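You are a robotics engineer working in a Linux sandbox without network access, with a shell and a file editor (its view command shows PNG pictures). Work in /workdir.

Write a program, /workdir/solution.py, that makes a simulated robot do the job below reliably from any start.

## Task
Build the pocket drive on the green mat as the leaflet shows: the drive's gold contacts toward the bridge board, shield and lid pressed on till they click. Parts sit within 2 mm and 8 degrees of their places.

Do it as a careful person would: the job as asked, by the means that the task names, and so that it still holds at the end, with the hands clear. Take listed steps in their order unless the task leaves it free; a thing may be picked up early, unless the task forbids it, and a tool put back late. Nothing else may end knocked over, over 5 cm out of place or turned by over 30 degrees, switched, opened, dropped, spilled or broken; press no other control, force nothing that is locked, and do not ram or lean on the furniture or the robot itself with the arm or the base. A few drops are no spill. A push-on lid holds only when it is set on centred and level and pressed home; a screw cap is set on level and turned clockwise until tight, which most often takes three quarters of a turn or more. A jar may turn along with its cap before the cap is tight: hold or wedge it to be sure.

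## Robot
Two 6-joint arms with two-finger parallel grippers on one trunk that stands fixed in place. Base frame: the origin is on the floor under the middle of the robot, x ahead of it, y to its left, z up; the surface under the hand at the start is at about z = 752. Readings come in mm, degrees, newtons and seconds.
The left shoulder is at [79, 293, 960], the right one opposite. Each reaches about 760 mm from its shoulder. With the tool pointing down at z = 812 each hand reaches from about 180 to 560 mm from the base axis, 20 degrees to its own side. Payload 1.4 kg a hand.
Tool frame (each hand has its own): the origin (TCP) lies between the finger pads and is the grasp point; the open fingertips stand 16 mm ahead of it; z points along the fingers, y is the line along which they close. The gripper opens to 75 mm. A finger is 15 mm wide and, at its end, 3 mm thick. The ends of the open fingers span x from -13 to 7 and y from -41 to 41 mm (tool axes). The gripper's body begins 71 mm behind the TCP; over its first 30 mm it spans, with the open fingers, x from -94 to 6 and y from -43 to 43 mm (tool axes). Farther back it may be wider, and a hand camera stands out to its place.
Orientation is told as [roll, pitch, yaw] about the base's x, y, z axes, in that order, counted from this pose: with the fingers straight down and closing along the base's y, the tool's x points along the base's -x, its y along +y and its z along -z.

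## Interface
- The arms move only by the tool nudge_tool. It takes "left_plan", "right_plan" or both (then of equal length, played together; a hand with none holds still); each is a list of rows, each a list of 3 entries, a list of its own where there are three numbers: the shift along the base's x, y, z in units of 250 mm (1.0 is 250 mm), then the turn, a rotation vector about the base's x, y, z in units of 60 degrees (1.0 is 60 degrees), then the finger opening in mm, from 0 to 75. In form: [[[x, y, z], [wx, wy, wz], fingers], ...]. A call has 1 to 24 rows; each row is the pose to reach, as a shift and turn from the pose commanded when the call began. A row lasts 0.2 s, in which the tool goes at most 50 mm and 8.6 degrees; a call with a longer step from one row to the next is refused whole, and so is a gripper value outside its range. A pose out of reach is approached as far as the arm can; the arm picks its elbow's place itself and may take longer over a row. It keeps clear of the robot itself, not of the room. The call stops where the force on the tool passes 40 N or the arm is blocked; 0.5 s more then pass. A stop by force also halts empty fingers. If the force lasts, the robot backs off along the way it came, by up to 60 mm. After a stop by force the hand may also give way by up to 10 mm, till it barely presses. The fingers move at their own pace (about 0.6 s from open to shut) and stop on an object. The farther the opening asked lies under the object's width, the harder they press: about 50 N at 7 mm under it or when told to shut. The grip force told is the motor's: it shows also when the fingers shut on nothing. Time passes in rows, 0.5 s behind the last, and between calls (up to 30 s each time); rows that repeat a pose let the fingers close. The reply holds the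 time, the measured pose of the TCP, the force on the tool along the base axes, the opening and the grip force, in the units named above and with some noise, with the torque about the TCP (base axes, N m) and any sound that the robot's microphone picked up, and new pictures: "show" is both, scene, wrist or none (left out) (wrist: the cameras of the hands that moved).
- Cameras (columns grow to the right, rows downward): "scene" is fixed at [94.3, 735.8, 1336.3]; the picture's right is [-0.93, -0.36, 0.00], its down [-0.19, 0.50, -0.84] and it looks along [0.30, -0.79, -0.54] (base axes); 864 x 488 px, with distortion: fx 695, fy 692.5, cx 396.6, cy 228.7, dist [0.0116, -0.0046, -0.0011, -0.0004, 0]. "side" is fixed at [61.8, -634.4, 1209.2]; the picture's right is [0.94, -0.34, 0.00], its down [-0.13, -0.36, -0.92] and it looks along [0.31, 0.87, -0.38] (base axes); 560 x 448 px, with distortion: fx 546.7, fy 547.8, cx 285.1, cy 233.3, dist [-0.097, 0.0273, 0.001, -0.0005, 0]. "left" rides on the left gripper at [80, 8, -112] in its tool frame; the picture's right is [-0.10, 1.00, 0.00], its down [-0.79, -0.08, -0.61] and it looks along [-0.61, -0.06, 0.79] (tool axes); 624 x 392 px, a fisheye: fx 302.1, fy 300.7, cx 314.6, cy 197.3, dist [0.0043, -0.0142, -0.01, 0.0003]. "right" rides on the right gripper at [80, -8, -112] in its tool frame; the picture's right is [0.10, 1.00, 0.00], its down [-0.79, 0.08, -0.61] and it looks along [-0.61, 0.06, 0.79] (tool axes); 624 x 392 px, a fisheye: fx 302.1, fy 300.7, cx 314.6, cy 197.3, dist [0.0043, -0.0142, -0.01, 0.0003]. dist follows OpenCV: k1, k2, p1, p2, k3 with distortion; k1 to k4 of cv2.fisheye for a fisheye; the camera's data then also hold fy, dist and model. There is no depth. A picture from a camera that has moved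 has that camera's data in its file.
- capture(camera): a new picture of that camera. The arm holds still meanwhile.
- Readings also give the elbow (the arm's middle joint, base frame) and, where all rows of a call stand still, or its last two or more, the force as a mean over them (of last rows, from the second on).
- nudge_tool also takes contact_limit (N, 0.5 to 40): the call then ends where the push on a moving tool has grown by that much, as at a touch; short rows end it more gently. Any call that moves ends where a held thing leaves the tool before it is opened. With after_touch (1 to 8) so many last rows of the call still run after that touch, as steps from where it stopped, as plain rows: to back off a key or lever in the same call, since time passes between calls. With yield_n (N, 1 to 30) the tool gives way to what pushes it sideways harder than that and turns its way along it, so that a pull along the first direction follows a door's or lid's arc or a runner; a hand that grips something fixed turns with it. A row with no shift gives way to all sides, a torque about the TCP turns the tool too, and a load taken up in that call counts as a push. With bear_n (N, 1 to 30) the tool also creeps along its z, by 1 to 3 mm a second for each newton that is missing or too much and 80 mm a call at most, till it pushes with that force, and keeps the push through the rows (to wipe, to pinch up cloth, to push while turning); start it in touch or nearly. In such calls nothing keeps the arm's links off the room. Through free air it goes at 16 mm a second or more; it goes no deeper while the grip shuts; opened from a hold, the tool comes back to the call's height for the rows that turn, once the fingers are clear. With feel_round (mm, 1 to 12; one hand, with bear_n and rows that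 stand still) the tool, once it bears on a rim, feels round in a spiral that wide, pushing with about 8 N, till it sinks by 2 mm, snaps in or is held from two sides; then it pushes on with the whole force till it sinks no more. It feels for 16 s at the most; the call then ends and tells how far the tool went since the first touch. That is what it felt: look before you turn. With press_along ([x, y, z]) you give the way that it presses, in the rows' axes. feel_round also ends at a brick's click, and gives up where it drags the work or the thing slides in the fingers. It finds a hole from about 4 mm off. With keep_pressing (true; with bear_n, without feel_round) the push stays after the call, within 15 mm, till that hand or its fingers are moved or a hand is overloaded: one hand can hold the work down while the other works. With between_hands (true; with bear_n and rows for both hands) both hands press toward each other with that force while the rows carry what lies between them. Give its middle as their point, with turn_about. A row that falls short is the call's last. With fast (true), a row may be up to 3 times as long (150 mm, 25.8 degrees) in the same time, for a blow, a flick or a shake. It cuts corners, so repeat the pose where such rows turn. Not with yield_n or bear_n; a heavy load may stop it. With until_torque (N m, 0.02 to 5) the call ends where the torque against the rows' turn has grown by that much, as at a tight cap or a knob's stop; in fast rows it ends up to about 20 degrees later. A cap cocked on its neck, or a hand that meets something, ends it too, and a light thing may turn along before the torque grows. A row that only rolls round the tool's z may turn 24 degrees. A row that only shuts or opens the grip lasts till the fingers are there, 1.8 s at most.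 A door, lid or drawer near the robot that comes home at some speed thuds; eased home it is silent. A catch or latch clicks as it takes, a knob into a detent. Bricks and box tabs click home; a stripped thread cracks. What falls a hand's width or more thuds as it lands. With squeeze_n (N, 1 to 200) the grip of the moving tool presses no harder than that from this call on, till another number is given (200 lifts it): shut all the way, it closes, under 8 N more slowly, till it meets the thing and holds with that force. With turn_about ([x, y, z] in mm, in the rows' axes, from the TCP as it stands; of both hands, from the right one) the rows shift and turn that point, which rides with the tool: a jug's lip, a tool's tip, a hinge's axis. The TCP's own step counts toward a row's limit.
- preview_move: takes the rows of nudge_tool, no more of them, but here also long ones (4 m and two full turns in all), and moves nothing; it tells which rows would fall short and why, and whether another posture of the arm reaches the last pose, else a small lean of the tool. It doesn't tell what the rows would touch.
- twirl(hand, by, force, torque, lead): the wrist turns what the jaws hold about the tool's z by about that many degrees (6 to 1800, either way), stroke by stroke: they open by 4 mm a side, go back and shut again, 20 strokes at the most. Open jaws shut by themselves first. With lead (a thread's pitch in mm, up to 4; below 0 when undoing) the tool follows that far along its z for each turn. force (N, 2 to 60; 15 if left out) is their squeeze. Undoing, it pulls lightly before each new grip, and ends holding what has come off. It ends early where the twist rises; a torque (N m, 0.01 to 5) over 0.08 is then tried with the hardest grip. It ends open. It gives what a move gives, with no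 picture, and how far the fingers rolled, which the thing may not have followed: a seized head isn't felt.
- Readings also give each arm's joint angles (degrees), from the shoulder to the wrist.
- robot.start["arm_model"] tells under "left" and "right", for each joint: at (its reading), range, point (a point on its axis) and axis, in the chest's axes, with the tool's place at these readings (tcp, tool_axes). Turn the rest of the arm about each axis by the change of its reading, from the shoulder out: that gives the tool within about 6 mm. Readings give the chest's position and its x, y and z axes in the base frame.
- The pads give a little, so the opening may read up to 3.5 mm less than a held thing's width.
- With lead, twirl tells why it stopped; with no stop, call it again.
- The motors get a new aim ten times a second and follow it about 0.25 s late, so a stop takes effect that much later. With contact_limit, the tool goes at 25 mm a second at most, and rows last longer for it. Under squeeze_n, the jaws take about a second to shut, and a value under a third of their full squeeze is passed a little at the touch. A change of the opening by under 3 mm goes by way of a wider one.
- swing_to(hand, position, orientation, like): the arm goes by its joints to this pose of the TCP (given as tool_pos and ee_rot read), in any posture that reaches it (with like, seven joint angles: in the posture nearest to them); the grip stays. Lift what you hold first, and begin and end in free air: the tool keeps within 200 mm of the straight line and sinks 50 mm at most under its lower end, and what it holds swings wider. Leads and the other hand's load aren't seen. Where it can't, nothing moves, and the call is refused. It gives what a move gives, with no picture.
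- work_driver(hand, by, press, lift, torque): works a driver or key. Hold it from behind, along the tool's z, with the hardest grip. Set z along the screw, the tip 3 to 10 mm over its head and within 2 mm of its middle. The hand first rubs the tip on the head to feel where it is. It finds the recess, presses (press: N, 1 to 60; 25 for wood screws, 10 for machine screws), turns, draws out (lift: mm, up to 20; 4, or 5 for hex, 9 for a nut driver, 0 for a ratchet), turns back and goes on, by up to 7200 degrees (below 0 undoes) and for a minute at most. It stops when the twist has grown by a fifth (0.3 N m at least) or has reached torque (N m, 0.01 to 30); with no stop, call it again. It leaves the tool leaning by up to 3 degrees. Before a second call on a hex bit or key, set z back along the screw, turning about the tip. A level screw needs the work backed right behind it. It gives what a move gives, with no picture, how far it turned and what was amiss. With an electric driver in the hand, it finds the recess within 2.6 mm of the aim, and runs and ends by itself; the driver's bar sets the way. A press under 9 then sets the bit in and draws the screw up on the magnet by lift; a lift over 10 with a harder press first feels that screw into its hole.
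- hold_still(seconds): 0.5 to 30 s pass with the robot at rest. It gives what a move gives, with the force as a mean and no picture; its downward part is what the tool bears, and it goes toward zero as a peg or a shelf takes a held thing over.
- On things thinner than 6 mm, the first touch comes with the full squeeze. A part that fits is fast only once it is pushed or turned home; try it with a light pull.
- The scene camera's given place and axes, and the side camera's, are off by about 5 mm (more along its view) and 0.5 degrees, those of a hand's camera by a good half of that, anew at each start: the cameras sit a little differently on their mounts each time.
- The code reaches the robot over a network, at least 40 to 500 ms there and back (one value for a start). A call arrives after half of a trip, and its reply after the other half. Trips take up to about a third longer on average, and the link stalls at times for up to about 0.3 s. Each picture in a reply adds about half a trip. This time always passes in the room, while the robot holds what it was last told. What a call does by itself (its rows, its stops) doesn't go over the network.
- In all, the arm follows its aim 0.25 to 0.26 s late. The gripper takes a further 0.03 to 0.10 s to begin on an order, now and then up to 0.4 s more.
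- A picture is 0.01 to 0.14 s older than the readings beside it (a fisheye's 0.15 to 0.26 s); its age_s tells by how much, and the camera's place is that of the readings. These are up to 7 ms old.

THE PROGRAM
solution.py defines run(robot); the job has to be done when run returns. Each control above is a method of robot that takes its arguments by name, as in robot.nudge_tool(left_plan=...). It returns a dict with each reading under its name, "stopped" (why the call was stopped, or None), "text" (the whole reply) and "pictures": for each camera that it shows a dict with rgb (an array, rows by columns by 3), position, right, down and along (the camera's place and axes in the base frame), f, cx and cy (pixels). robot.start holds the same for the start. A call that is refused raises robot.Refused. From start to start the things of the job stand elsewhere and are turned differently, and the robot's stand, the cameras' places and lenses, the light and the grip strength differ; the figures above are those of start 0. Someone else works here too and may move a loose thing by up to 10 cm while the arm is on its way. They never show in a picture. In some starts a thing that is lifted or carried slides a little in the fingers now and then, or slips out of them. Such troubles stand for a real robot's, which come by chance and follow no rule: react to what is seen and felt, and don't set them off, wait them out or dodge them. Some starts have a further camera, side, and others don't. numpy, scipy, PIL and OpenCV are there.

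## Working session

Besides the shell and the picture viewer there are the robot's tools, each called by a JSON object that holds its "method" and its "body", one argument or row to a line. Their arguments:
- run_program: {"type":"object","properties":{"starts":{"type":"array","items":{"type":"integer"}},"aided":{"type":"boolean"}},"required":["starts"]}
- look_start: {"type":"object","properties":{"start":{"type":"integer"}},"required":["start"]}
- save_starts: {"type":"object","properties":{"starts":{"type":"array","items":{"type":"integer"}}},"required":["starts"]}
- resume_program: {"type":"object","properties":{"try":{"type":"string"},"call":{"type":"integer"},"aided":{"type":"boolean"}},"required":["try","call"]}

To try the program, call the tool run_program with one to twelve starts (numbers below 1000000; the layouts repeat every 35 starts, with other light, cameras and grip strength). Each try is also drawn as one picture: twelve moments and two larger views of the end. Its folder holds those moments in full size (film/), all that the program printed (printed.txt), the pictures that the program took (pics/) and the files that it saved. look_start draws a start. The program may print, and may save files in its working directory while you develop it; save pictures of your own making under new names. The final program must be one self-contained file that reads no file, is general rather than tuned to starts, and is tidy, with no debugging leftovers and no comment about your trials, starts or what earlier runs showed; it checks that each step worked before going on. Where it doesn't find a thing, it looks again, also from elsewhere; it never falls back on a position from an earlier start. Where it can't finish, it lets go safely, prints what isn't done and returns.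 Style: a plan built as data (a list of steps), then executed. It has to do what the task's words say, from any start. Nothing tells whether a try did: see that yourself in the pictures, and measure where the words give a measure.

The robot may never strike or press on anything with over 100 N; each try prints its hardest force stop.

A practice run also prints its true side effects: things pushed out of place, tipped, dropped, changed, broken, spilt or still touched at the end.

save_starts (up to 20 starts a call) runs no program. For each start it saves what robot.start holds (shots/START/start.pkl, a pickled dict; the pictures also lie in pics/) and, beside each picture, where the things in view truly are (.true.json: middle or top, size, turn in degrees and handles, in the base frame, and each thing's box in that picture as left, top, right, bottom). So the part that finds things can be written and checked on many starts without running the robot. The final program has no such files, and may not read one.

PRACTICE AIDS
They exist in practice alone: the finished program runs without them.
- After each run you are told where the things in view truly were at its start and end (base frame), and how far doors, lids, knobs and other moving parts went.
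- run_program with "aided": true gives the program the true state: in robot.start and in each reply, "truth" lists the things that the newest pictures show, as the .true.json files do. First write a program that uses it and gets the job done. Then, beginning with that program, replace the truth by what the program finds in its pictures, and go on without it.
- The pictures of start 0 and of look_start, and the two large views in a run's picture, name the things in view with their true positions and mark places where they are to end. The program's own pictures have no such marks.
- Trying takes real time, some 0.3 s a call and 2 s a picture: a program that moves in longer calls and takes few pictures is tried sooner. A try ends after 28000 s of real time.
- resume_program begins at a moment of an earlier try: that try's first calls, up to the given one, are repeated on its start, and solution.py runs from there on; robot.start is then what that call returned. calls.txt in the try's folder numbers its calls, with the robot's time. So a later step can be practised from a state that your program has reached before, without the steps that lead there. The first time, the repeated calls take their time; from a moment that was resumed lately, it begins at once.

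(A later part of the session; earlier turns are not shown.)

```bash
cd /workdir; cat src/g_job.py
```

```text
# ---------------------------------------------------------------- handling

SQUEEZE = 30.0
CLEAR = 17.0
HOVER = 22.0
HIGH = 110.0
FIRM_PRESS, PRESS_LIMIT = 12.0, 32.0
SAG_ON_GRIP = 0.7
PRESS_SPOTS = {SHIELD: (0.0, 0.0), LID: (0.0, 28.0, -28.0)}
# How far a fitted part may seem to be from its seat: sideways, upward at its highest corner, and in yaw.
TOLERANCES = {BOARD: (1.7, 2.6, 5.0), BUMPER: (1.7, 1.9, 7.0), DRIVE: (2.0, 3.5, 3.0)}


def height_at(off, x):
    """How high a part that is so far off its seat stands at x along it."""
    return off[2] - x * math.radians(off[4])


class Aim:
    """Where to land a part next, given the landings that missed its seat."""

    def __init__(self, sigmas):
        self.grid = np.mgrid[-2:2.01:0.1, -2:2.01:0.1].transpose(1, 2, 0)
        self.belief = np.exp(-np.square(self.grid / sigmas).sum(-1) / 2)

    def missed(self, offset):
        self.belief *= 1 - 0.85 * (np.abs(self.grid - offset).max(-1) < 0.6)

    def target(self, seat):
        chance = cv2.GaussianBlur(self.belief, (0, 0), 5)
        return seat @ flat(*self.grid[np.unravel_index(chance.argmax(), chance.shape)], 0)


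class Builder:
    def __init__(self, robot):
        self.robot, self.world = robot, World(robot)
        self.planner = Planner(self.world)
        self.parked, self.started, self.case_placed, self.last_sight = set(), False, False, None

    # -------- moving and looking

    def park(self, arm):
        if arm in self.parked:
            return
        if arm.hand[2, 3] < TABLE + HIGH:
            arm.rise(12.0)
        goal = flat(300, 380 * arm.side, TABLE + 197)
        inward = arm.base[:2] - arm.aim[:2, 3]
        inward *= max(0.0, 1 - 400 / norm(inward))
        lifted = moved(arm.aim, (*inward, max(0.0, TABLE + HIGH - arm.aim[2, 3])))
        arm.must_play(arm.line(arm.aim, lifted) + arm.arc(lifted, goal))
        self.parked.add(arm)

    def visit(self, arm, hand, opening=None, clearance=0.0):
        """Brings a hand to a true pose, with the other one out of the way, and looks from there."""
        self.park(self.world.arms[arm.side > 0])
        if arm in self.parked:
            clearance = max(clearance, 60.0)
        self.parked.discard(arm)
        self.world.active = arm
        arm.travel(hand, opening, clearance)
        return self.world.see(arm)

    def look_at(self, point, distance=190.0, arms=None, unlike=(), lean=0.0):
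        """A picture of a point, from another side than these yaws if that can be; None if no camera gets there."""
        options = []
        for arm in arms or self.world.arms:
            margin = 50.0 * (self.world.close_looks[arm] < 2)
            options.append((*self.planner.viewpoint(arm, np.array(point), distance + margin, unlike, lean), arm))
        cost, hand, arm = min(options, key=lambda option: option[0])
        if not np.isfinite(cost):
            return None
        try:
            return self.visit(arm, hand, 75.0, 25.0 * (self.world.close_looks[arm] < 2))
        except OutOfReach:
            return None

    def look_round(self, point, count, distance=170.0, unlike=(), lean=0.0):
        """Pictures of a point from so many sides, by an arm whose errors are known."""
        unlike = list(unlike)
        for _ in range(count):
            arms = [arm for arm in self.world.arms if self.world.close_looks[arm] >= 4]
            sight = self.look_at(point, distance, arms, unlike, lean) or self.look_at(point, distance, None, unlike, lean)
            if sight is not None:
                unlike.append(yaw_of(sight.arm.hand))
                yield sight

    def take_in(self, sight, wanted=None):
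        """Checks all that should show well in a picture, and notes what else it seems to show."""
        world = self.world
        for thing in sorted(world.loose, key=lambda t: (not t.measured, not t.kind.big, -t.score)):
            if thing.upset or not (thing.kind.big or world.close_looks[sight.arm]):
                continue
            near = norm(thing.middle - sight.camera[:3, 3]) < (320 if thing.kind.big else 250)
            if thing is not wanted and not (near and world.in_view(sight, thing) > 0.9):
                continue
            if thing.measured:
                if thing.kind.big and not world.spot(sight, thing):
                    if self.case_placed:
                        world.lose(thing)
                    else:
                        thing.measured, thing.score = False, 1.0
            elif world.missing(thing.kind) and not world.taken(thing.middle, thing.kind):
                if not world.hunt(sight, thing, 50.0 + 90.0 * (thing is wanted)):
                    thing.score -= 0.5 + 1.0 * (thing is wanted)
        known = world.known()
        world.loose = [t for t in world.loose if t in known or (
            t.score > 0.3 and world.missing(t.kind) and not any(other.covers(t.middle, 4) for other in known))]
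        world.glance(sight.view, sight.camera, sight.gain)
        lead = next((t for kind in (DRIVE, BOARD) for t in world.known(kind) if t.place[2, 3] > ON_REST - 3), None)
        if lead is not None and not self.case_placed:
            frame = lead.place @ inv(ON_TRAY[lead.kind])
            for kind in (kind for kind in ON_TRAY if world.missing(kind) and not world.fixtures):
                world.add(kind, frame @ ON_TRAY[kind], 1.95)
            world.fixtures = [(frame @ TRAY[0], TRAY[1])]

    def sweep_points(self):
        low, high = self.world.mat_bounds()
        shares = [(0.3, 0.8), (0.72, 0.8), (0.72, 0.5), (0.3, 0.5), (0.3, 0.2), (0.72, 0.2)]
        return [(*(low + share * (high - low)), TABLE) for share in np.array(shares)]

    def find(self, kind):
        """Looks, first where something like it was seen and then all over the mat, till all of a kind are known."""
        world = self.world
        sweep, looks = [(point, distance) for distance in (270.0, 210.0) for point in self.sweep_points()], []

        def sides_tried(thing):
            return [yaw for place, yaw in looks if apart(place, thing.place)[0] < 25]

        for _ in range(30):
            hints = [t for t in world.loose if t.kind is kind and t not in world.known() and len(sides_tried(t)) < 3]
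            if not world.missing(kind) or not (hints or sweep):
                break
            hint = max(hints, key=lambda t: t.score - 0.3 * len(sides_tried(t)), default=None)
            if hint is not None:
                sight = self.look_at(hint.place[:3, 3], unlike=sides_tried(hint))
                looks.append((hint.place, yaw_of(sight.arm.hand) if sight else 0.0))
            else:
                sight = self.look_at(*sweep.pop(0), unlike=[yaw_of(arm.hand) for arm in world.arms])
            if sight is not None:
                self.take_in(sight, hint)
                self.calibrate(sight.arm)
        for _ in range(world.missing(kind)):
            world.lose(world.add(kind, flat(*self.sweep_points()[3]), 0.0))

    def calibrate(self, arm):
        """Looks at large parts from several sides till the arm's errors are known."""
        world = self.world
        for attempt in range(8):
            if world.close_looks[arm] >= 4:
                return
            large = sorted((t for t in world.loose if t.kind.big and not t.upset),
                           key=lambda t: norm(t.middle - arm.base) - 100 * t.score)
            if large:
                thing = large[attempt // 2 % len(large)]
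                sight = self.look_at(thing.place[:3, 3], arms=[arm], unlike=[yaw_of(arm.hand)] * bool(attempt))
            else:
                thing, sight = None, self.look_at(self.sweep_points()[attempt % 6], 270.0, arms=[arm])
            if sight is not None:
                self.take_in(sight, thing)
        if world.close_looks[arm] < 2:
            raise Trouble(f"the {arm.name} arm could not take its bearings")

    def sightings(self, thing):
        """Looks for an upset part, first where it was last. Yields each picture that seems to show it, with guesses."""
        world, last, big = self.world, thing.middle, thing.kind.big
        nearest = sorted(self.sweep_points(), key=lambda point: norm(point - last))
        looks = [(last, 190.0 + 40 * big, 0.1), (last, 240.0, 0.25)]
        for point, distance, laxness in looks + [(point, 250.0, lax) for lax in (0.05, 0.25) for point in nearest]:
            sight = self.look_at(point, distance, unlike=[yaw_of(arm.hand) for arm in world.arms] * (distance > 235))
            if sight is None:
                continue
            world.steady(sight)
            guesses = world.search(sight, thing, laxness)
            if guesses and apart(guesses[0].place, sight.camera)[0] > 215 + 60 * big:
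                sight = self.look_at(guesses[0].place[:3, 3], 170.0 + 30 * big) or sight
                world.steady(sight)
                guesses = world.search(sight, thing, 0.25)
            if guesses:
                yield sight, guesses

    def examine(self, thing):
        """Finds an upset part, and looks from several sides till it is plain how it lies."""
        world, big = self.world, thing.kind.big
        thing.measured = False
        for first, guesses in self.sightings(thing):
            sights = []
            others = self.look_round(guesses[0].place[:3, 3], 4, 160.0 + 30 * big, [yaw_of(first.arm.hand)], 30.0 * (not big))
            for sight in itertools.chain([first], others):
                if sights:
                    world.steady(sight)
                sights.append(sight)
                for guess in guesses:
                    guess.add(sight.view, sight.gain, inv(sight.camera), 0.25)
                best, *rivals = sorted(guesses, key=lambda guess: np.mean(guess.misfits))
                rivals = [guess for guess in rivals if guess.kind not in (best.kind, SHIELD, FLIPPED_SHIELD)]
                if len(sights) >= 3 and all(np.mean(rival.misfits) > 1.12 * np.mean(best.misfits) for rival in rivals):
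                    break
            if best.kind in (SHIELD, FLIPPED_SHIELD):
                best.kind = FLIPPED_SHIELD if np.median([hollowness(sight, best.place) for sight in sights]) > 0.2 else SHIELD
            trace("examined", thing.kind.name, LIES[best.kind.sort].index(best.kind), [(LIES[g.kind.sort].index(g.kind), np.array(g.misfits)) for g in sorted(guesses, key=lambda g: np.mean(g.misfits))[:4]], to_state(best.place))
            trace_truth(thing.kind.name.split()[-1])
            if sum(misfit < 1 for misfit in best.misfits) >= 2 and best.misfits[-1] + best.misfits[-2] < 2:
                return world.adopt(thing, best)
        raise NotFound(f"the {thing.kind.name} was not found")

    # -------- taking up and putting down

    def pick(self, move):
        """Takes a part up. Tells False, with nothing in the hand, if it is not where the move was planned for."""
        world, arm, thing = self.world, move.arm, move.thing
        trace("move", arm.name, thing.kind.name, to_six(move.pick), to_six(move.goal), move.cost, move.seat is not None)
        if world.close_looks[arm] < 4:
            self.calibrate(arm)
            return False
        planned = thing.place
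        sight = self.visit(arm, planned @ move.pick @ flat(0, 0, HOVER), 75.0)
        hover = arm.hand
        world.steady(sight, thing)
        if thing.upset:
            world.measure(sight, thing, 0.3)
        elif not world.spot(sight, thing, 0.3):
            world.lose(thing)
            raise Trouble(f"the {thing.kind.name} is not where it was")
        distance, angle = apart(planned, thing.place)
        trace("pick", thing.kind.name, to_six(thing.place), "moved", distance, angle, "doubt", world.height_doubt(arm))
        trace_truth(thing.kind.name.split()[-1])
        if distance > 8 or angle > 10 or apart(hover, arm.hand)[0] > 5:
            return False
        arm.set_fingers(move.opening)
        self.grasp(move, thing.place, move.pick)
        return True

    def grasp(self, move, place, grip):
        """Comes down round a part with the fingers open, grips it and lifts it a little."""
        world, arm, thing = self.world, move.arm, move.thing
        thing.move = move
        try:
            arm.settle(moved(place @ grip, (0, 0, SAG_ON_GRIP)), thing.kind.half[2] + 4.0)
            arm.set_fingers(0.0, squeeze_n=SQUEEZE)
            off = to_six(inv(grip) @ inv(place) @ arm.hand)
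            trace("gripped", off, arm.width, move.width)
            if arm.width < EMPTY or abs(arm.width + PAD_GIVE - move.width) > (6.0 if thing.upset else 1.5):
                raise Trouble(f"the fingers did not close on the {thing.kind.name} as they should")
        except Trouble:
            thing.failed_holds.append(move.hold)
            world.lose(thing)
            raise
        thing.failed_holds = []
        world.take(arm, thing, inv(grip @ from_six(off * (1, 0, 1, 0, 1, 0))))
        arm.rise(14.0, look=True)
        self.check_held(world.see(arm))

    def check_held(self, sight):
        thing = sight.arm.held
        in_hand = self.world.measure_held(sight)
        if in_hand is not None:
            thing.in_hand = in_hand
        elif not thing.upset:
            thing.upset = True
            raise Trouble(f"the {thing.kind.name} does not sit in the fingers as it should")

    def let_go(self, arm, gap):
        arm.ease_open(min(75.0, arm.width + gap))
        self.world.release(arm)
        arm.rise(18.0)

    def set_down(self, move):
        arm, thing = move.arm, move.thing
        hand = move.goal @ move.grip
        self.check_held(self.visit(arm, moved(hand, (0, 0, HOVER))))
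        points = np.vstack([carry(thing.in_hand, thing.kind.shape.points), finger_points(2.0)])
        arm.drop_to(moved(hand, (0, 0, TABLE - carry(hand, points)[:, 2].min() - 2.0)), 16.0, look=False)
        for _ in range(3):
            if arm.pressing() < 1.0:
                arm.shift(2.0)
        self.let_go(arm, 9.5)

    # -------- fitting

    def locate_case(self, sight):
        world = self.world
        world.disturb(world.case, 0.3)
        if not world.spot(sight, world.case, 0.12):
            world.lose(world.case)
            raise Trouble("the case is not where it was")

    def observe(self, arm, where):
        """Looks how far the held part is from a pose in the case. The lid hides the case, so the readings have to do."""
        sight, thing = self.world.see(arm), arm.held
        self.last_sight = sight
        if thing.kind.big:
            self.check_held(sight)
        if thing.kind is not LID:
            self.locate_case(sight)
        trace_truth(thing.kind.name.split()[-1], "lower", "bridge")
        return to_six(inv(where) @ inv(self.world.case.place) @ thing.place)

    def hand_for(self, arm, where):
        return self.world.case.place @ where @ inv(arm.held.in_hand)

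    def lower(self, arm, where, height, touching=False):
        """Brings the held part down to this height over a pose in the case, where it may be `touching` something."""
< truncated lines 306-320 >
...) - move.grip)[2, 3]
            trace("touch", off, "pressing", arm.pressing(), "grip off by", wrong)
            self.check_held(self.last_sight)
            if -2.3 < wrong < 2.0:
                return
            self.regrip(move)
        raise Trouble(f"the {thing.kind.name} cannot be held at the right height")

    def regrip(self, move):
        """Lets go of the part where it stands on the case's floor, and grips it anew."""
        place = flat(*move.thing.place[:2, 3], TABLE + FLOOR, yaw_of(move.thing.place))
        move.arm.ease_open(move.width + PICK_GAPS[1])
        self.grasp(move, place, move.grip)

    def follow(self, move, poses):
        """Takes the held part through these poses in the case, and tells how far from its seat it is then."""
        move.arm.must_play([move.arm.command_for(self.hand_for(move.arm, where)) for where in poses], look=True)
        return self.observe(move.arm, move.seat)

    def land(self, move, target):
        """Sets a small part on its seat, or on what is in the way, and tells how far from the seat it came to rest."""
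        arm, kind = move.arm, move.thing.kind
        self.lower(arm, target, max(-OVERSHOOT, ENTRY[kind] - 4.5), touching=True)
        off = self.observe(arm, move.seat)
        trace("landed", kind.name, off, "pressing", arm.pressing())
        for _ in range(4):
            if kind is BOARD and 0.7 < off[2] < ENTRY[kind] - 0.7 and arm.pressing() < 4.0:
                arm.shift(off[2] + 1.5, look=True)
                off = self.observe(arm, move.seat)
                trace("deeper", off, "pressing", arm.pressing())
        return off

    def land_drive(self, move, target):
        """Lowers one end of the drive between its bumpers, slides it against them and lays the other end down."""
        arm = move.arm
        edge = DRIVE.half[0] * (1 if to_six(move.grip @ move.thing.in_hand)[4] > -2.0 else -1)
        hover = end_first(target, edge, DRIVE_HOVER)
        for attempt in range(6):
            self.lower(arm, hover, 0.0)
            off = self.observe(arm, hover)
            trace("drive hover", edge, off)
            if (np.abs(off[:2]) < np.multiply((1.2, 0.4), 1 + attempt / 5)).all():
                break
        arm.shift(DRIVE_HOVER[1] + off[2] - DRIVE_HOOKED[1], look=True)
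        off = self.observe(arm, move.seat)
        trace("hooked", off, height_at(off, edge), "pressing", arm.pressing())
        if height_at(off, edge) < ENTRY[DRIVE] - 1.5:
            off = self.follow(move, [end_first(target, edge, step) for step in DRIVE_WAY_IN])
            trace("slid in", off, height_at(off, edge), height_at(off, -edge), "pressing", arm.pressing())
            if height_at(off, -edge) < ENTRY[DRIVE] - 1.0:
                off = self.follow(move, [end_first(target, edge, step) for step in DRIVE_WAY_DOWN])
                trace("laid", off, "pressing", arm.pressing())
        return np.r_[0.0, off[1], max(height_at(off, edge), height_at(off, -edge)) - 2.0]

    def land_lid(self, move, target):
        """Hooks the lid over the board end and lays it down. Drawn against the posts, it squares the case up to itself."""
        arm, edge = move.arm, LID_EDGE
        hooked = end_first(target, edge, LID_HOOKED)
        self.lower(arm, lid_aside(move.seat, move.grip), 0.0)
        self.check_held(sight := self.world.see(arm))
        self.locate_case(sight)
        self.lower(arm, hooked, 7.0)
        trace("lid hover", self.observe(arm, hooked))
        self.lower(arm, hooked, 0.0, touching=True)
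        first = off = self.observe(arm, move.seat)
        trace("hooked", off, height_at(off, edge), "pressing", arm.pressing())
        if height_at(off, edge) < LID_HOOKED[1] + 1.8:
            off = self.follow(move, [end_first(target, edge, step) for step in LID_WAY])
            trace("laid", off, "pressing", arm.pressing())
        self.world.disturb(self.world.case, 3.0)
        return np.r_[0.0, first[1], off[2] + 0.5 * abs(off[4]) - 0.5]

    def insert(self, move):
        world, arm, thing, seat, kind = self.world, move.arm, move.thing, move.seat, move.thing.kind
        first = moved(seat, (0, 0, ENTRY[kind] + 6.0)) if kind.big else pose(np.add(TOUCH_SPOT, (0, 0, 16.0)), seat[:3, :3])
        sight = self.visit(arm, self.hand_for(arm, lid_aside(move.seat, move.grip) if kind is LID else first))
        self.check_held(sight)
        self.locate_case(sight)
        aim, arm.snapped = Aim((0.01 if kind.big else 0.5, 0.5)), False
        land = {LID: self.land_lid, DRIVE: self.land_drive}.get(kind, self.land)
        for attempt in range(5 if kind.big else 9):
            if attempt % 3 == 0 and not kind.big:
                self.touch_down(move)
                self.lower(arm, seat, ENTRY[kind] + 4.0)
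                trace("hover", self.observe(arm, seat))
            off = land(move, aim.target(seat))
            if arm.snapped or (off[2] < 1.0 and np.abs(off[:2]).max() < 1.8):
                self.let_go(arm, RELEASE_GAP)
                world.fit_in(thing, seat)
                thing.checked, thing.pressed, thing.clicked = False, False, arm.snapped
                return
            aim.missed(off[:2])
        raise Trouble(f"the {kind.name} does not go into its place")

    def free_seats(self, kind):
        seats = SEATS[kind]
        if kind is SHIELD and self.world.inside(BOARD):
            seats = [self.world.inside(BOARD)[0].seat @ inv(SEATS[BOARD][0]) @ seat for seat in seats]
        return [seat for seat in seats if all(apart(seat, t.seat)[0] > 5 for t in self.world.inside(kind))]

    # -------- the steps of the plan

    def survey(self):
        world, pictures = self.world, self.robot.start["pictures"]
        if not self.started:
            self.started = True
            views = [View(pictures[name]) for name in ("scene", "side") if name in pictures]
            views = [(view, view.told, mat_gain(view.rgb)) for view in views]
            views += [(sight.view, sight.camera, sight.gain) for sight in map(world.see, world.arms)]
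            views = [(view, camera, gain) for view, camera, gain in views if gain is not None]
            for view in views:
                world.map_mat(*view, 1.0)
            for view in views:
                world.glance(*view)
        for kind in [*COUNTS] * 2:
            self.find(kind)
        for t in world.loose:
            trace("found", t.kind.name, t.measured, t.upset, world.state[t.slot])

    def gather(self):
        """Brings all upset parts to stand upright on the mat; those that may lie on others come first."""
        order = [CASE, LID, DRIVE, SHIELD, BUMPER, BOARD]
        for _ in range(24):
            upset = sorted((t for t in self.world.loose if t.upset), key=lambda t: order.index(t.kind.sort))
            if not upset:
                return
            self.examine(upset[0])
            if upset[0].upset:
                move = self.planner.toward_upright(upset[0])
                if self.pick(move):
                    self.set_down(move)
        raise Trouble(f"the {upset[0].kind.name} cannot be stood upright")

    def place_case(self):
        for _ in range(8):
            todo = [(kind, [seat]) for kind in SEATS if kind is not SHIELD for seat in self.free_seats(kind)]
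            todo += [(SHIELD, SEATS[SHIELD])] * (not self.world.inside(SHIELD))
            move = self.planner.toward_site(todo, content=self.case_placed)
            if move is None:
                self.case_placed = True
                return
            if self.pick(move):
                self.set_down(move)
                self.case_placed = move.final
                for sight in self.look_round(move.goal[:3, 3], 1, 190.0):
                    self.locate_case(sight)
        raise Trouble("the case could not be brought within reach")

    def fit(self, kind, count=1):
        for _ in range(10):
            if len(self.world.inside(kind)) >= count:
                return
            if any(t.upset for t in self.world.loose) or self.world.missing(kind):
                raise Trouble("a part is not where it was")
            move = self.planner.toward_seat(self.world.known(kind), self.free_seats(kind))
            if self.pick(move):
                (self.set_down if move.seat is None else self.insert)(move)
        raise Trouble(f"the {kind.name} could not be brought to the case")

    def check(self, *kinds):
        """Looks from several sides whether these parts sit in their seats, as far as nothing covers them."""
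        world = self.world
        things = [t for t in world.fitted if t.kind in kinds and not t.checked and not world.inside(LID)
                  and not (t.kind is BUMPER and world.inside(DRIVE))]
        if not things:
            return
        seats = [min(SEATS[t.kind], key=lambda seat: apart(seat, t.seat)[0]) for t in things]
        guesses = {t: Guess(t.kind, t.shape, seat, 1.5, 0.15) for t, seat in zip(things, seats)}
        for count, sight in enumerate(self.look_round(world.case.middle, 4), 1):
            self.locate_case(sight)
            for thing, guess in guesses.items():
                guess.add(world.without_neighbours(sight, thing), sight.gain, inv(sight.camera) @ world.case.place, 0.22)
                off = guess.offset
                sizes = np.abs(off[:2]).max(), off[2] + np.radians(np.abs(off[3:5])) @ thing.kind.half[1::-1], abs(off[5])
                thing.checked = sum(m < 1 for m in guess.misfits) >= 2 and np.less(sizes, TOLERANCES[thing.kind]).all()
                trace("checked", thing.kind.name, off, sizes[1], thing.checked)
            if all(thing.checked for thing in things):
                break
        trace_truth("bumper", "bridge", "drive", "shield")
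        for thing, guess in guesses.items():
            if thing.checked:
                world.fit_in(thing, guess.start @ from_six(guess.offset * (1, 1, 0, 0, 0, 1)))
            else:
                world.lose(thing)
        if not all(thing.checked for thing in things):
            raise Trouble(f"a {next(t for t in things if not t.checked).kind.name} sits askew")

    def press(self, kind):
        """Presses on a fitted part with the shut fingers till it clicks, or firmly if it clicked as it was set on."""
        world = self.world
        thing = world.inside(kind)[0]
        for along in PRESS_SPOTS[kind]:
            if thing.clicked and thing.pressed:
                break
            arm, top = self.planner.presser(thing.place @ flat(along, 0, kind.half[2]))
            spot = inv(thing.place) @ top
            world.measure(self.visit(arm, moved(top, (0, 0, 12.0)), 75.0), world.case, 0.12)
            top = thing.place @ spot
            arm.snapped, limit = False, FIRM_PRESS if thing.clicked else PRESS_LIMIT
            arm.set_fingers(1.0)
            arm.drop_to(moved(top, (0, 0, -4.0)), 14.0, look=False)
            while not arm.snapped and arm.force[2] < limit and arm.pressing() < 20.0 and arm.hand[2, 3] > top[2, 3] - 6:
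                arm.shift(2.5)
            arm.rise(max(0.0, arm.pressing()) + 16.0, look=True)
            thing.clicked, thing.pressed = thing.clicked or arm.snapped, True
            trace_truth(kind.name.split()[-1], "lower", "bridge")
        if not thing.clicked:
            world.lose(thing)
            raise Trouble(f"the {kind.name} did not click")
        if kind is SHIELD and not world.inside(BOARD)[0].riders:
            world.fasten(thing, world.inside(BOARD)[0])
            world.inside(BOARD)[0].checked = False

    def clear_hands(self):
        for arm in self.world.arms:
            self.park(arm)

    # -------- when something went wrong

    def recover(self):
        """Frees the hands and lifts them clear. What they still hold is set down on the mat."""
        world = self.world
        for thing in world.fitted:
            thing.checked = False
        for arm in (arm for arm in world.arms if arm not in self.parked):
            if arm.held is not None and arm.opening == 0:
                arm.play([arm.aim] * 5)
            if arm.held is not None and (arm.opening > 0 or arm.dropped_at is not None or arm.width < max(EMPTY, arm.held_width / 8)):
                world.lose(arm.held)
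            if arm.held is None and arm.opening < 70:
                arm.ease_open(min(75.0, max(arm.opening, arm.width + PICK_GAPS[1])))
            elif arm.held is not None:
                arm.held.upset, arm.held_width = True, arm.width
            arm.play(arm.way_up(arm.aim[2, 3] + max(0.0, TABLE + 40 - arm.hand[2, 3]))[1] or [arm.aim])
            if arm.held is not None:
                self.set_down(self.planner.rest_for(arm))

    def give_up(self):
        """Lets go of all, low over the mat if that can still be done, and takes the hands away."""
        for attempt in range(3):
            try:
                if attempt == 2:
                    for arm in self.world.arms:
                        arm.ease_open(75.0)
                        arm.held = None
                else:
                    self.recover()
                return self.clear_hands()
            except Exception:
                continue


# ---------------------------------------------------------------- the plan

PATIENCE = 18

PLAN = [("find the parts", Builder.survey),
        ("stand up parts that fell or sit askew", Builder.gather),
        ("bring the case within reach", Builder.place_case),
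        ("bridge board onto its pins", Builder.fit, BOARD),
        ("check the bridge board", Builder.check, BOARD),
        ("shield over the chip", Builder.fit, SHIELD),
        ("press the shield till it clicks", Builder.press, SHIELD),
        *[(f"bumper {count} into its pocket", Builder.fit, BUMPER, count) for count in (1, 2, 3, 4)],
        ("check the bumpers", Builder.check, BOARD, BUMPER),
        ("drive between the bumpers, contacts toward the board", Builder.fit, DRIVE),
        ("check the drive", Builder.check, DRIVE),
        ("lid on", Builder.fit, LID),
        ("press the lid till it clicks", Builder.press, LID),
        ("hands clear", Builder.clear_hands)]


def run(robot):
    """Works through the plan. After a trouble it starts at the top again; each step skips what is done already."""
    builder, number, patience = Builder(robot), 0, PATIENCE
    while patience > 0:
        try:
            if patience < PATIENCE:
                builder.recover()
            for number, (name, action, *arguments) in enumerate(PLAN):
                trace("=====", name)
                action(builder, *arguments)
            print("The pocket drive is built.")
            return
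        except Exception as trouble:
            import traceback; trace("TROUBLE", trouble, "" if isinstance(trouble, Trouble) else "CRASH " + traceback.format_exc())
            print(f"{PLAN[number][0]}: {trouble}"[:120])
            patience -= getattr(trouble, "weight", 1)
    builder.give_up()
    print("Not done: " + "; ".join(name for name, *_ in PLAN[number:-1]))
```

```bash
cd /workdir; cat src/e_world.py
```

```text
# ---------------------------------------------------------------- what is known of the table

def from_state(numbers):
    """The pose of a part from its x, y, z, lean about x and y, and yaw."""
    return pose(numbers[:3], rot((*numbers[3:5], 0)) @ turn_about(2, numbers[5]))


def to_state(T):
    return np.r_[T[:3, 3], to_six(T @ flat(0, 0, 0, -yaw_of(T)))[3:5], yaw_of(T)]


def block_boxes(block):
    """(pose of the foot, half size and height) of the box round a block; a ring gives four."""
    low, high = block.outline.min(0), block.outline.max(0)
    corners = [(low, high)]
    if block.hole is not None:
        (x0, y0), (x1, y1) = block.hole.min(0), block.hole.max(0)
        corners = [(low, (x0, high[1])), (low, (high[0], y0)), ((x1, low[1]), high), ((low[0], y1), high)]
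    return [(flat(*np.add(a, b) / 2, 0), (*np.subtract(b, a) / 2, block.z1)) for a, b in corners]


def hits(points, boxes, margin):
    """For each set of points, whether one lies in or under one of the boxes."""
    touched = np.zeros(points.shape[:-2], bool)
    for T, half in boxes:
        local = carry(inv(T), points)
        touched |= ((np.abs(local[..., :2]) < np.add(half[:2], margin)).all(-1) & (local[..., 2] < half[2] + margin)).any(-1)
    return touched


class Thing:
    """A part. It lies loose (`place` tells where), is held (`in_hand`), or is fitted (`seat`, in the case's frame).

    It is `upset` from when it falls, goes missing or is found askew until it is seen to stand upright on its own.
    """

    def __init__(self, world, kind, score):
        self.world, self.kind, self.score = world, kind, score
        self.slot = slice(len(world.state), len(world.state) + 6)
        self.own_shape, self.riders, self.failed_holds = kind.shape, [], []
        self.holder = self.gripped = self.in_hand = self.seat = self.move = None
        self.measured = self.upset = self.checked = self.pressed = self.clicked = False

    @property
    def shape(self):
        return self.own_shape if self.kind is self.kind.sort else self.kind.shape

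    @property
    def place(self):
        if self.seat is not None:
            return self.world.case.place @ self.seat
        if self.holder is not None:
            return self.holder.hand @ self.in_hand
        return from_state(self.world.state[self.slot])

    @property
    def middle(self):
        return carry(self.place, (0, 0, self.kind.half[2] / 2))

    def covers(self, point, margin):
        return (np.abs(carry(inv(self.place), point)[:2]) < np.add(self.kind.half[:2], margin)).all()


@dataclass
class Sight:
    """A picture of a hand's camera, with the fingers masked."""
    view: View
    arm: Arm
    joints: np.ndarray
    gain: np.ndarray

    @property
    def camera(self):
        return self.arm.camera_at(self.joints, self.arm.errors)


def tinted(fit, gain):
    """Whether the coloured faces of a fitted shape have their colours."""
    votes = {}
    for name, (colour, area) in fit.colours.items():
        tint = TINTS.get(name.split()[0])
        if tint and name.endswith("top"):
            votes.setdefault(tint, []).append((colour_maps(np.maximum(colour, 0), gain)[tint], area))
    return all(sum((share - 0.3) * area for share, area in faces) >= -2 for faces in votes.values())


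def believable(fit, kind, gain, least_seen=0.45, clutter=0.0):
    return (fit is not None and fit.misfit < kind.misfit + clutter and fit.seen > least_seen
            and (kind is CASE or tinted(fit, gain)))


def board_end(view, shape, T):
    """The case's pose the right way round, judged by what is inside it; None if that does not show."""
    view, fittings = view.masked(~INSIDE.cover(view, T)), Shape(shape.blocks[2:])
    poses = [T, T @ flat(0, 0, 0, 180)]
    fits = [refine(view, fittings, T, spread(0.7, 0.7, 0.7, 0.3, 0.3, 0.5), reach=2, steps=3) for T in poses]
    misfits = [1.0 if fit is None else min(fit.misfit, 1.0) for fit in fits]
    trace("board end", misfits)
    return poses[np.argmin(misfits)] if min(misfits) < max(misfits) - 0.15 else None


def hollowness(sight, place):
    """How deep a dark band runs within the top of a shield that lies flat; upside down, its inner wall shows so."""
    grid = np.mgrid[-7.5:7.6:0.5, -7.5:7.6:0.5].transpose(1, 2, 0)
    points = carry(inv(sight.camera) @ place, np.dstack([grid, np.full(grid.shape[:2], SHIELD.half[2])]))
    top = cv2.remap(sight.view.rgb[..., 0], sight.view.project(points).astype(np.float32), None, cv2.INTER_LINEAR) + 1.0
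    filled = cv2.morphologyEx(np.pad(top, 8), cv2.MORPH_CLOSE, np.ones((15, 15), np.uint8))[8:-8, 8:-8]
    return np.percentile((1 - top / filled)[4:-4, 4:-4], 85)


def identify(view, kind, shape, guess, prior, yaws):
    """The best fit of a shape at a spot, of all the ways in which it may be turned."""
    guesses = [guess @ flat(0, 0, 0, yaw) for yaw in yaws] + [guess @ ROUND_STRIPE] * (kind is LID)
    fits = [refine(view, shape, T, prior, reach=16 if kind.big else 4, fine=False, steps=8 if kind.big else 3)
            for T in guesses]
    rough = sorted(((f, T) for f, T in zip(fits, guesses) if f is not None), key=lambda pair: pair[0].misfit)
    fits = [f for f in (refine_twice(view, shape, T, prior, 2, f.T) for f, T in rough[:4]) if f is not None]
    fit = min(fits, key=lambda f: -f.explained if kind is LID else f.misfit, default=None)
    if kind is CASE and fit is not None:
        T = board_end(view, shape, fit.T)
        return None if T is None else refine(view, shape, T, prior)
    return fit


def fit_noise(fit, kind):
    """Covariance of a fitted pose, with the errors that sharpness and shading cause."""
    along = np.r_[inv(fit.T)[:3, 3], 0, 0, 0] * (0.0025 if kind.big else 0.03)
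    return (2 * inv(fit.info + spread(30, 30, 30, 20, 20, 20)) + np.outer(along, along)
            + np.diag(np.square([0.1, 0.1, 0.1, 0.25, 0.25, 0.05])))


class Guess:
    """How a part may lie, pieced together from pictures taken from several sides. A `level` one keeps height and lean."""

    def __init__(self, kind, shape, start, sigma, camera_sigma, level=False):
        self.kind, self.shape, self.start, self.misfits = kind, shape, start, []
        self.prior = spread(sigma, sigma, *([0.01] * 3 if level else [sigma, 3 * sigma, 3 * sigma]), 3 * sigma)
        self.info, self.pull = self.prior / 4, np.zeros(6)
        self.noise = np.diag([camera_sigma ** 2] * 3 + [0.0] * 3)

    @property
    def offset(self):
        return np.linalg.solve(self.info, self.pull)

    @property
    def place(self):
        return self.start @ from_six(self.offset)

    def add(self, view, gain, eye, clutter):
        """Takes in a picture. `eye` is the pose, as the camera has it, of the frame in which the part is placed."""
        fitter = refine_twice if self.kind.big else refine
        fit = fitter(view, self.shape, eye @ self.place, self.prior, 8 if self.prior[0, 0] < 0.2 else 4)
        good = believable(fit, self.kind, gain, 0.4, clutter)
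        self.misfits.append(fit.misfit if good else 1.0)
        trace("   view", self.kind.name, self.kind.up, fit and to_six(inv(eye @ self.start) @ fit.T), fit and fit.misfit, good)
        if good:
            weight = inv(fit_noise(fit, self.kind) + self.noise)
            self.info, self.pull = self.info + weight, self.pull + weight @ to_six(inv(eye @ self.start) @ fit.T)


class World:
    """One Kalman filter over the errors of both arms and the places of the loose parts, and a map of the free mat."""

    def __init__(self, robot):
        self.robot = robot
        self.arms = [Arm(robot, "left"), Arm(robot, "right")]
        count = len(ERROR_SIGMAS)
        self.slots = {arm: slice(i * count, (i + 1) * count) for i, arm in enumerate(self.arms)}
        self.state = np.concatenate([arm.errors for arm in self.arms])
        self.cov = block_diag(*(arm.error_covariance() for arm in self.arms))
        self.loose, self.fitted, self.fixtures = [], [], []
        self.active, self.bounds = None, None
        self.gains, self.last_joints = {}, {arm: arm.joints for arm in self.arms}
        self.tip_fits, self.close_looks = {arm: [] for arm in self.arms}, dict.fromkeys(self.arms, 0)
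        self.plot = Plot(100, 820, -460, 500, 4.0)
        self.green, self.weight = (np.zeros(self.plot.xy.shape[:2]) for _ in range(2))

    def known(self, sort=None):
        """The loose parts that were seen from close by."""
        return [t for t in self.loose if (t.measured or t.upset) and sort in (None, t.kind.sort)]

    def inside(self, sort):
        return [t for t in self.fitted if t.kind is sort]

    def missing(self, sort):
        return max(0, COUNTS[sort] - len(self.known(sort)) - len(self.inside(sort)))

    @property
    def case(self):
        return next(iter(self.known(CASE)), None)

    # -------- the filter

    def add(self, kind, place, score):
        thing = Thing(self, kind, score)
        self.state, self.cov = np.pad(self.state, (0, 6)), np.pad(self.cov, (0, 6))
        self.put(thing, place, 30, 30)
        self.loose.append(thing)
        return thing

    def put(self, thing, place, sigma, sigma_yaw, resting=True):
        """Forgets where a thing was and takes it to be about here, `resting` level at just this height or not."""
        self.state[thing.slot] = to_state(place)
        self.cov[thing.slot], self.cov[:, thing.slot] = 0, 0
        height, lean = (1.0, 3.0) if not resting else (0.1, 0.02) if place[2, 3] < TABLE + 1 else (0.3, 0.05)
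        self.cov[thing.slot, thing.slot] = np.diag(np.square([sigma, sigma, height, lean, lean, sigma_yaw]))

    def disturb(self, thing, sigma):
        self.cov[thing.slot, thing.slot] += np.diag([sigma, sigma, 0, 0, 0, sigma]) ** 2

    def _loosen(self, arm, factor):
        play = np.r_[self.slots[arm]][PLAY]
        self.cov[play, play] += np.square(factor * ERROR_SIGMAS[PLAY])

    def _share_errors(self):
        for arm, slot in self.slots.items():
            arm.errors = self.state[slot].copy()

    def _expect(self, sight, thing, state):
        """The thing's pose in the camera's frame at this state, and its slope by the state."""
        arm, slot = sight.arm, self.slots[sight.arm]

        def seen(x):
            return inv(arm.camera_at(sight.joints, x[slot])) @ from_state(x[thing.slot])

        T, slope = seen(state), np.zeros((6, len(state)))
        for i in np.r_[slot, thing.slot]:
            nudged = state.copy()
            nudged[i] += 1e-3
            slope[:, i] = to_six(inv(T) @ seen(nudged)) / 1e-3
        return T, slope

    def _update(self, sight, thing, fit, limit=40.0):
        """Takes in a fitted pose, unless it is at odds with what is known."""
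        state = self.state
        for _ in range(2):
            T, slope = self._expect(sight, thing, state)
            surprise = to_six(inv(T) @ fit.T) + slope @ (state - self.state)
            weight = inv(slope @ self.cov @ slope.T + fit_noise(fit, thing.kind))
            gain = self.cov @ slope.T @ weight
            state = self.state + gain @ surprise
        trace("update", thing.kind.name, to_six(inv(self._expect(sight, thing, self.state)[0]) @ fit.T), surprise @ weight @ surprise, fit.misfit, fit.seen)
        if surprise @ weight @ surprise > limit:
            return False
        self.state, self.cov = state, self.cov - gain @ slope @ self.cov
        self._share_errors()
        thing.measured, thing.score = True, 2.0
        self.close_looks[sight.arm] += thing.kind.big
        return True

    def height_doubt(self, arm):
        """Standard deviation of the height of the fingertips where they are now."""
        slot, steps = self.slots[arm], np.eye(len(arm.errors)) * 1e-3
        slope = np.array([(arm.camera_at(arm.joints, arm.errors + step) @ arm.tips - arm.hand)[2, 3] for step in steps])
        return math.sqrt(slope @ self.cov[slot, slot] @ slope) / 1e-3

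    # -------- the mat and what stands on it

    def map_mat(self, view, camera, gain, trust):
        maps, shown = self.plot.paint(view, camera, TABLE, gain, 58 if trust > 1 else 72)
        self.weight = np.where(shown, np.minimum(self.weight, 3) + trust, self.weight)
        self.green += shown * (maps["green"] - self.green) * trust / np.maximum(self.weight, trust)
        self.bounds = None

    def mat_bounds(self):
        """Least and greatest x and y of the green mat."""
        if self.bounds is not None:
            return self.bounds
        green = cv2.morphologyEx((self.green > 0.45).astype(np.uint8), cv2.MORPH_OPEN, np.ones((5, 5), np.uint8))
        count, labels, stats, _ = cv2.connectedComponentsWithStats(green)
        large = [i for i in range(1, count) if stats[i, cv2.CC_STAT_AREA] * self.plot.step ** 2 > 7000]
        if not large:
            raise Trouble("the green mat is not in view")
        points = self.plot.xy[np.isin(labels, large)]
        self.bounds = points.min(0), points.max(0)
        return self.bounds

    def footprint(self, place, half, margin=0.0):
        local = (self.plot.xy - place[:2, 3]) @ place[:2, :2]
        return (np.abs(local) < np.add(half[:2], margin)).all(-1)

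    def free_room(self, mover):
        """For each cell of the map, how far the bare mat reaches round it once this thing is lifted."""
        free = cv2.medianBlur((self.green > 0.5).astype(np.uint8), 3) > 0
        if mover.holder is None and mover.place[2, 3] < TABLE + 5:
            free |= self.footprint(mover.place, mover.kind.half, 12)
        for place, half in self.boxes(mover):
            free &= ~self.footprint(place, half, 2)
        return cv2.distanceTransform(np.pad(free, 1).astype(np.uint8), cv2.DIST_L2, 5)[1:-1, 1:-1] * self.plot.step

    def boxes(self, but=None, around=None):
        """Boxes round all that stands on the table. A case that reaches to the point `around` comes in detail."""
        boxes = list(self.fixtures)
        for thing in self.loose:
            if thing.measured and thing is not but and thing.holder is None:
                if thing.kind is CASE and around is not None and thing.covers(around, 25):
                    boxes += [(thing.place @ T, half) for block in thing.shape.blocks for T, half in block_boxes(block)]
                else:
                    boxes.append((thing.place, thing.kind.half))
        return boxes

    def level_at(self, point, but):
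        """Height of what a part would rest on at this point."""
        return max([TABLE] + [T[2, 3] + half[2] for T, half in self.boxes(but, point)
                              if (np.abs(carry(inv(T), point)[:2]) < half[:2]).all()])

    def crowded(self, thing, point, margin):
        return hits(np.array([[(*point[:2], TABLE)]]), self.boxes(thing), margin)[0]

    def clutter(self, thing, point):
        """How much worse a small part at this point may fit, for the mat's edge or other things that show behind it."""
        low, high = self.mat_bounds()
        at_edge = np.minimum(point[:2] - low, high - point[:2]).min() < 25
        return 0.16 * (not thing.kind.big and (at_edge or point[2] < TABLE + 5 and self.crowded(thing, point, 20.0)))

    def taken(self, point, kind):
        """Whether a known part of another kind lies at a spot."""
        return any(t.covers(point, 4) for t in self.loose if t.measured and t.kind is not kind and t.holder is None)

    # -------- pictures

    def see(self, arm):
        """Takes in the picture of the arm's last reply."""
        view = View(arm.reply["pictures"][arm.name])
        keep = np.ones(len(self.state))
        keep[self.slots[arm]][PLAY] = math.exp(-0.4 - np.abs(arm.joints - self.last_joints[arm]).mean() / 10)
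        self.last_joints[arm] = arm.joints
        self.state, self.cov = self.state * keep, self.cov * np.outer(keep, keep)
        self.cov[self.slots[arm], self.slots[arm]] += np.diag((1 - keep[self.slots[arm]] ** 2) * ERROR_SIGMAS ** 2)
        self._share_errors()
        gain = mat_gain(view.rgb)
        if gain is not None or arm not in self.gains:
            self.gains[arm] = np.ones(3, np.float32) if gain is None else gain
        if len(self.tip_fits[arm]) < 5 and arm.held is None and arm.width > 50:
            self._find_tips(arm, view)
        fingers = Shape(finger_blocks(arm.width, body=True)).cover(view, arm.tips, 2)
        fingers[275:] = True
        sight = Sight(view.masked(fingers), arm, arm.joints, self.gains[arm])
        if self.close_looks[arm] >= 2 and arm.held is None:
            self.map_mat(sight.view, sight.camera, sight.gain, 10.0)
        return sight

    def _find_tips(self, arm, view):
        """Measures where the fingertips are in the camera's frame."""
        lower = np.zeros((view.height, view.width), bool)
        lower[232:] = True
        fit = refine(view.masked(lower), Shape(finger_blocks(arm.width)), inv(arm.mount),
                     spread(4, 4, 4, 0.2, 0.1, 0.2), reach=16)
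        if fit is not None and fit.misfit < 0.5:
            self.tip_fits[arm].append(to_six(arm.mount @ fit.T))
            arm.tips = inv(arm.mount) @ from_six(np.median(self.tip_fits[arm], 0))
            trace("tips", arm.name, self.tip_fits[arm][-1], fit.misfit)

    def candidates(self, view, camera, gain, kind, level, near=None, radius=400.0, alone=True):
        """(score, pose) of what looks like this kind of part, standing at this level over the mat."""
        low, high = self.mat_bounds()
        beyond = 14 if alone or kind is BOARD else 45
        low, high = low - beyond, high + (14, beyond)
        if near is not None:
            low, high = np.maximum(low, near - radius), np.minimum(high, near + radius)
        if (high - low).min() < 20:
            return []
        plot = Plot(low[0], high[0], low[1], high[1], 3.0 if kind.big else 2.0)
        maps, _ = plot.paint(view, camera, level + kind.face, gain, 72)
        found = [(score, flat(x, y, level, yaw))
                 for score, x, y, yaw in plot.search(maps, kind, 6 if kind is BUMPER else 3, alone)]
        return [(score, T) for score, T in found if (score > 0.42 and not self.taken(T[:3, 3], kind) if alone else score > 0.3)]

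    def glance(self, view, camera, gain):
        """Notes what a far picture seems to show of the missing parts, to be checked from close by."""
        for kind in filter(self.missing, COUNTS):
            for score, place in self.candidates(view, camera, gain, kind, ON_REST if kind in ON_TRAY else TABLE):
                same = [t for t in self.loose if t.kind is kind and apart(t.place, place)[0] < 18 + 0.4 * kind.radius]
                if not same:
                    self.add(kind, place, score)
                elif not same[0].measured:
                    same[0].score = min(1.9, max(same[0].score, score) + 0.1)

    @staticmethod
    def _without_held(sight):
        held = sight.arm.held
        return sight.view.masked(held.shape.cover(sight.view, sight.arm.tips @ held.in_hand, 3)) if held else sight.view

    def in_view(self, sight, thing):
        """The share of a thing that the picture should show."""
        local = carry(inv(sight.camera) @ thing.place, thing.kind.shape.points)
        pixels = sight.view.project(local)
        pixels = pixels[sight.view.inside(pixels, 6) & (local[:, 2] > 0)].astype(int)
        return (~self._without_held(sight).hidden[pixels[:, 1], pixels[:, 0]]).sum() / len(local)

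    def measure(self, sight, thing, least_seen=0.45, insist=True):
        """Fits a thing about where it is expected, and takes the result in; to `insist`, even if it has shifted."""
        T, slope = self._expect(sight, thing, self.state)
        doubt = 2 * slope @ self.cov @ slope.T + np.diag([1.0, 1.0, 1.0, 0.5, 0.5, 1.0])
        reach = 2 * sight.view.focal[0] * math.sqrt(np.trace(doubt[:3, :3])) / norm(T[:3, 3])
        fit = refine_twice(self._without_held(sight), thing.shape, T, inv(doubt), min(max(reach, 4), 16))
        trace_fit(sight, thing.shape, fit, T, 'measure ' + thing.kind.name)
        clutter = max(0.2 * thing.upset, 0.1 * (sight.arm.held is not None), self.clutter(thing, thing.place[:3, 3]))
        if believable(fit, thing.kind, sight.gain, least_seen, clutter):
            if self._update(sight, thing, fit):
                return True
            if insist:
                self.disturb(thing, 2.0)
                self._loosen(sight.arm, 3.0)
                return self._update(sight, thing, fit)
        trace("not measured", thing.kind.name, fit and (fit.misfit, fit.seen, tinted(fit, sight.gain)))
        return False

    def steady(self, sight, but=None):
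        """Corrects the arm's errors by the large parts that show well and lie undisturbed."""
        for thing in self.known():
            covered = any(t.upset and t.kind.big and norm(t.middle - thing.middle) < 100 for t in self.loose)
            if (thing.kind.big and thing is not but and thing.holder is None and not covered
                    and norm(thing.middle - sight.camera[:3, 3]) < 320 and self.in_view(sight, thing) > 0.7):
                self.measure(sight, thing, insist=False)

    def hunt(self, sight, thing, radius=140.0):
        """Searches a picture for a thing that is not just where it was expected; the nearest of its kind will do."""
        view, kind, before = self._without_held(sight), thing.kind, thing.place
        found = self.candidates(view, sight.camera, sight.gain, kind, before[2, 3], before[:2, 3], radius)
        twins = [t for t in self.known(kind) if t is not thing]
        lean = 0.7 if self.close_looks[sight.arm] >= 2 else 3.0
        yaws = {CASE: (0, 180), BUMPER: range(0, 360, 30), SHIELD: (0, 30, 60)}.get(kind, (0,))
        for _, guess in sorted(found, key=lambda c: apart(before, c[1])[0] - 60 * c[0]):
            if any(apart(t.place, guess)[0] < 12 for t in twins):
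                continue
            fit = identify(view, kind, thing.shape, inv(sight.camera) @ guess, spread(8, 8, 3 * lean, lean, lean, 20), yaws)
            trace("identify", kind.name, guess[:2, 3], fit and (fit.misfit, fit.seen, tinted(fit, sight.gain)))
            if not believable(fit, kind, sight.gain, clutter=self.clutter(thing, guess[:3, 3])):
                continue
            trace_fit(sight, thing.shape, fit, fit.T, 'hunt ' + thing.kind.name)
            place = sight.camera @ fit.T
            self.put(thing, flat(*place[:2, 3], guess[2, 3], yaw_of(place)), 30, 30)
            if self._update(sight, thing, fit):
                return True
            self.put(thing, before, 30, 30)
        return False

    def spot(self, sight, thing, least_seen=0.45):
        """Measures a known thing, which may have been shifted on the mat. Tells whether it was found."""
        return self.measure(sight, thing, least_seen) or (thing.place[2, 3] < TABLE + 1 and self.hunt(sight, thing))

    def search(self, sight, thing, laxness):
        """Guesses at how an upset part lies, at the spot of a picture that looks most like it."""
        sort, view, eye, best = thing.kind.sort, sight.view, inv(sight.camera), []
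        for other in self.loose + self.fitted:
            alike = [b for b in other.kind.shape.blocks if b.name.split()[0] in LOOKALIKES.get(sort, ())]
            if alike and other.measured:
                view = view.masked(Shape(alike).cover(view, eye @ other.place, 4))
        for _, guess in self.candidates(view, sight.camera, sight.gain, sort, TABLE, alone=False)[:3]:
            ray, height = sight.camera[:3, 3] - carry(guess, (0, 0, sort.face)), TABLE
            for _ in range(2):
                height = self.level_at(guess[:3, 3] + ray * (height - TABLE) / ray[2], thing)
            guess, found = moved(guess, ray * (height - TABLE) / ray[2]), []
            level = sort in (SHIELD, BUMPER) and not self.crowded(thing, guess[:3, 3], 12.0)
            prior = spread(8, 8, *([0.01] * 3 if level else [12 if sort.big else 3, 8, 8]), 20)
            for kind in LIES[sort]:
                shape = thing.own_shape if kind is sort else kind.shape
                yaws = (0, 180) if kind.big else range(0, kind.period, 30)
                fit = identify(sight.view, kind, shape, eye @ guess, prior, yaws)
                trace("search", kind.name, kind.up, guess[:3, 3], level, fit and (fit.misfit, fit.seen, tinted(fit, sight.gain)))
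                if believable(fit, kind, sight.gain, 0.5 if kind.big else 0.7, 0.25):
                    place = sight.camera @ fit.T
                    place = flat(*place[:2, 3], TABLE, yaw_of(place)) if level else place
                    found += [(fit.misfit, Guess(kind, shape, place @ flat(0, 0, 0, yaw), 2.5, 0.6, level))
                              for yaw in range(0, 360, 90 if kind is ROOFED_BUMPER else 360)]
            found.sort(key=lambda pair: pair[0])
            if found and found[0][0] < (best[0][0] if best else sort.misfit + laxness):
                best = found
            if best and best[0][0] < 0.7 * sort.misfit:
                break
        return [guess for _, guess in best]

    def adopt(self, thing, guess):
        """Takes a guess for the truth. The thing stays upset unless it stands upright on the mat or on its rest."""
        place, kind = guess.place, guess.kind
        middle = carry(place, (0, 0, kind.half[2] / 2))
        on_tray = kind in ON_TRAY and hits(np.array([[(*middle[:2], TABLE)]]), self.fixtures, 0.0)[0]
        level = ON_REST if on_tray else self.level_at(middle, thing)
        resting = tilt_of(place) < (2.0 if kind.big else 7.0) and place[2, 3] < level + 3.5
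        if resting or tilt_of(place) > 25:
            place = flat(*middle[:2], level if resting else middle[2] - kind.half[2] / 2, yaw_of(place))
        place[2, 3] = max(place[2, 3], TABLE)
        thing.kind, thing.measured = kind, True
        thing.upset = not (resting and kind is kind.sort and (on_tray or level == TABLE))
        self.put(thing, place, 2, 3, resting)

    def lose(self, thing):
        """Notes that a thing is no longer where or as it should be."""
        place = thing.place
        if thing.holder is not None:
            spot = place[:3, 3] if thing.holder.dropped_at is None else thing.holder.dropped_at
            thing.holder.held = thing.holder = None
            place = flat(*spot[:2], TABLE, yaw_of(place))
        if thing.seat is not None:
            self.fitted.remove(thing)
            self.loose.append(thing)
            thing.seat = None
            self._furnish_case()
        thing.measured, thing.upset = False, True
        self.put(thing, place, 30, 30)

    # -------- parts in the hand and in the case

    def take(self, arm, thing, in_hand):
        if thing.holder is None and thing.place[2, 3] < TABLE + 1:
            self.green[self.footprint(thing.place, thing.kind.half, 10)] = 1.0
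        arm.held, arm.held_width, arm.dropped_at = thing, arm.width, None
        thing.holder, thing.in_hand, thing.gripped = arm, in_hand, in_hand

    def release(self, arm):
        thing, place = arm.held, arm.held.place
        arm.held = thing.holder = None
        self.put(thing, flat(*place[:2, 3], TABLE, yaw_of(place)), 3, 4)

    def measure_held(self, sight):
        """Fits the part in the fingers. A small part keeps its height and lean there, which one picture cannot tell."""
        arm, thing, fit = sight.arm, sight.arm.held, None
        if thing.kind.big:
            prior, reaches = seen_from(thing.gripped, spread(2, 0.4, 0.8, 0.7, 3, 1)), (1, 4, 8)
        else:
            prior, reaches = seen_from(flat(0, 0, 0, yaw_of(thing.gripped)), spread(3, 0.3, 0.005, 0.005, 0.005, 0.7)), (4,)
        for reach in reaches:
            if reach < 8 or fit is None or fit.misfit > 0.42:
                other = refine(sight.view, thing.shape, arm.tips @ thing.gripped, prior, reach, start=arm.tips @ thing.in_hand)
                if fit is None or (other is not None and other.misfit < fit.misfit - 0.005 * reach):
                    fit = other
        trace_fit(sight, thing.shape, fit, arm.tips @ thing.gripped, 'held ' + thing.kind.name)
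        return inv(arm.tips) @ fit.T if believable(fit, thing.kind, sight.gain, 0.07, 0.12) else None

    def without_neighbours(self, sight, thing):
        """The picture without the other fitted parts, as far as they stand beside this one."""
        eye, others = inv(sight.camera), [t for t in self.fitted if t is not thing and t.kind is not SHIELD]
        hidden = np.any([t.shape.cover(sight.view, eye @ t.place, 1) for t in others] + [sight.view.hidden], 0)
        return sight.view.masked(hidden & ~thing.shape.cover(sight.view, eye @ thing.place, 2))

    def fit_in(self, thing, seat):
        if thing in self.loose:
            self.loose.remove(thing)
            self.fitted.append(thing)
        thing.seat = flat(*seat[:3, 3], yaw_of(seat))
        self._furnish_case()

    def fasten(self, thing, carrier):
        """Makes a part that has snapped onto another one a piece of it."""
        place = inv(carrier.seat) @ thing.seat
        carrier.own_shape = Shape(carrier.shape.blocks + [block.at(place) for block in thing.shape.blocks])
        carrier.riders = [(place, thing.kind.half)]
        self._furnish_case()

    def _furnish_case(self):
        parts = [t for t in self.fitted if not (t.kind is SHIELD and t.clicked)]
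        self.case.own_shape = Shape(CASE.shape.blocks + [b.at(t.seat) for t in parts for b in t.shape.blocks])
```

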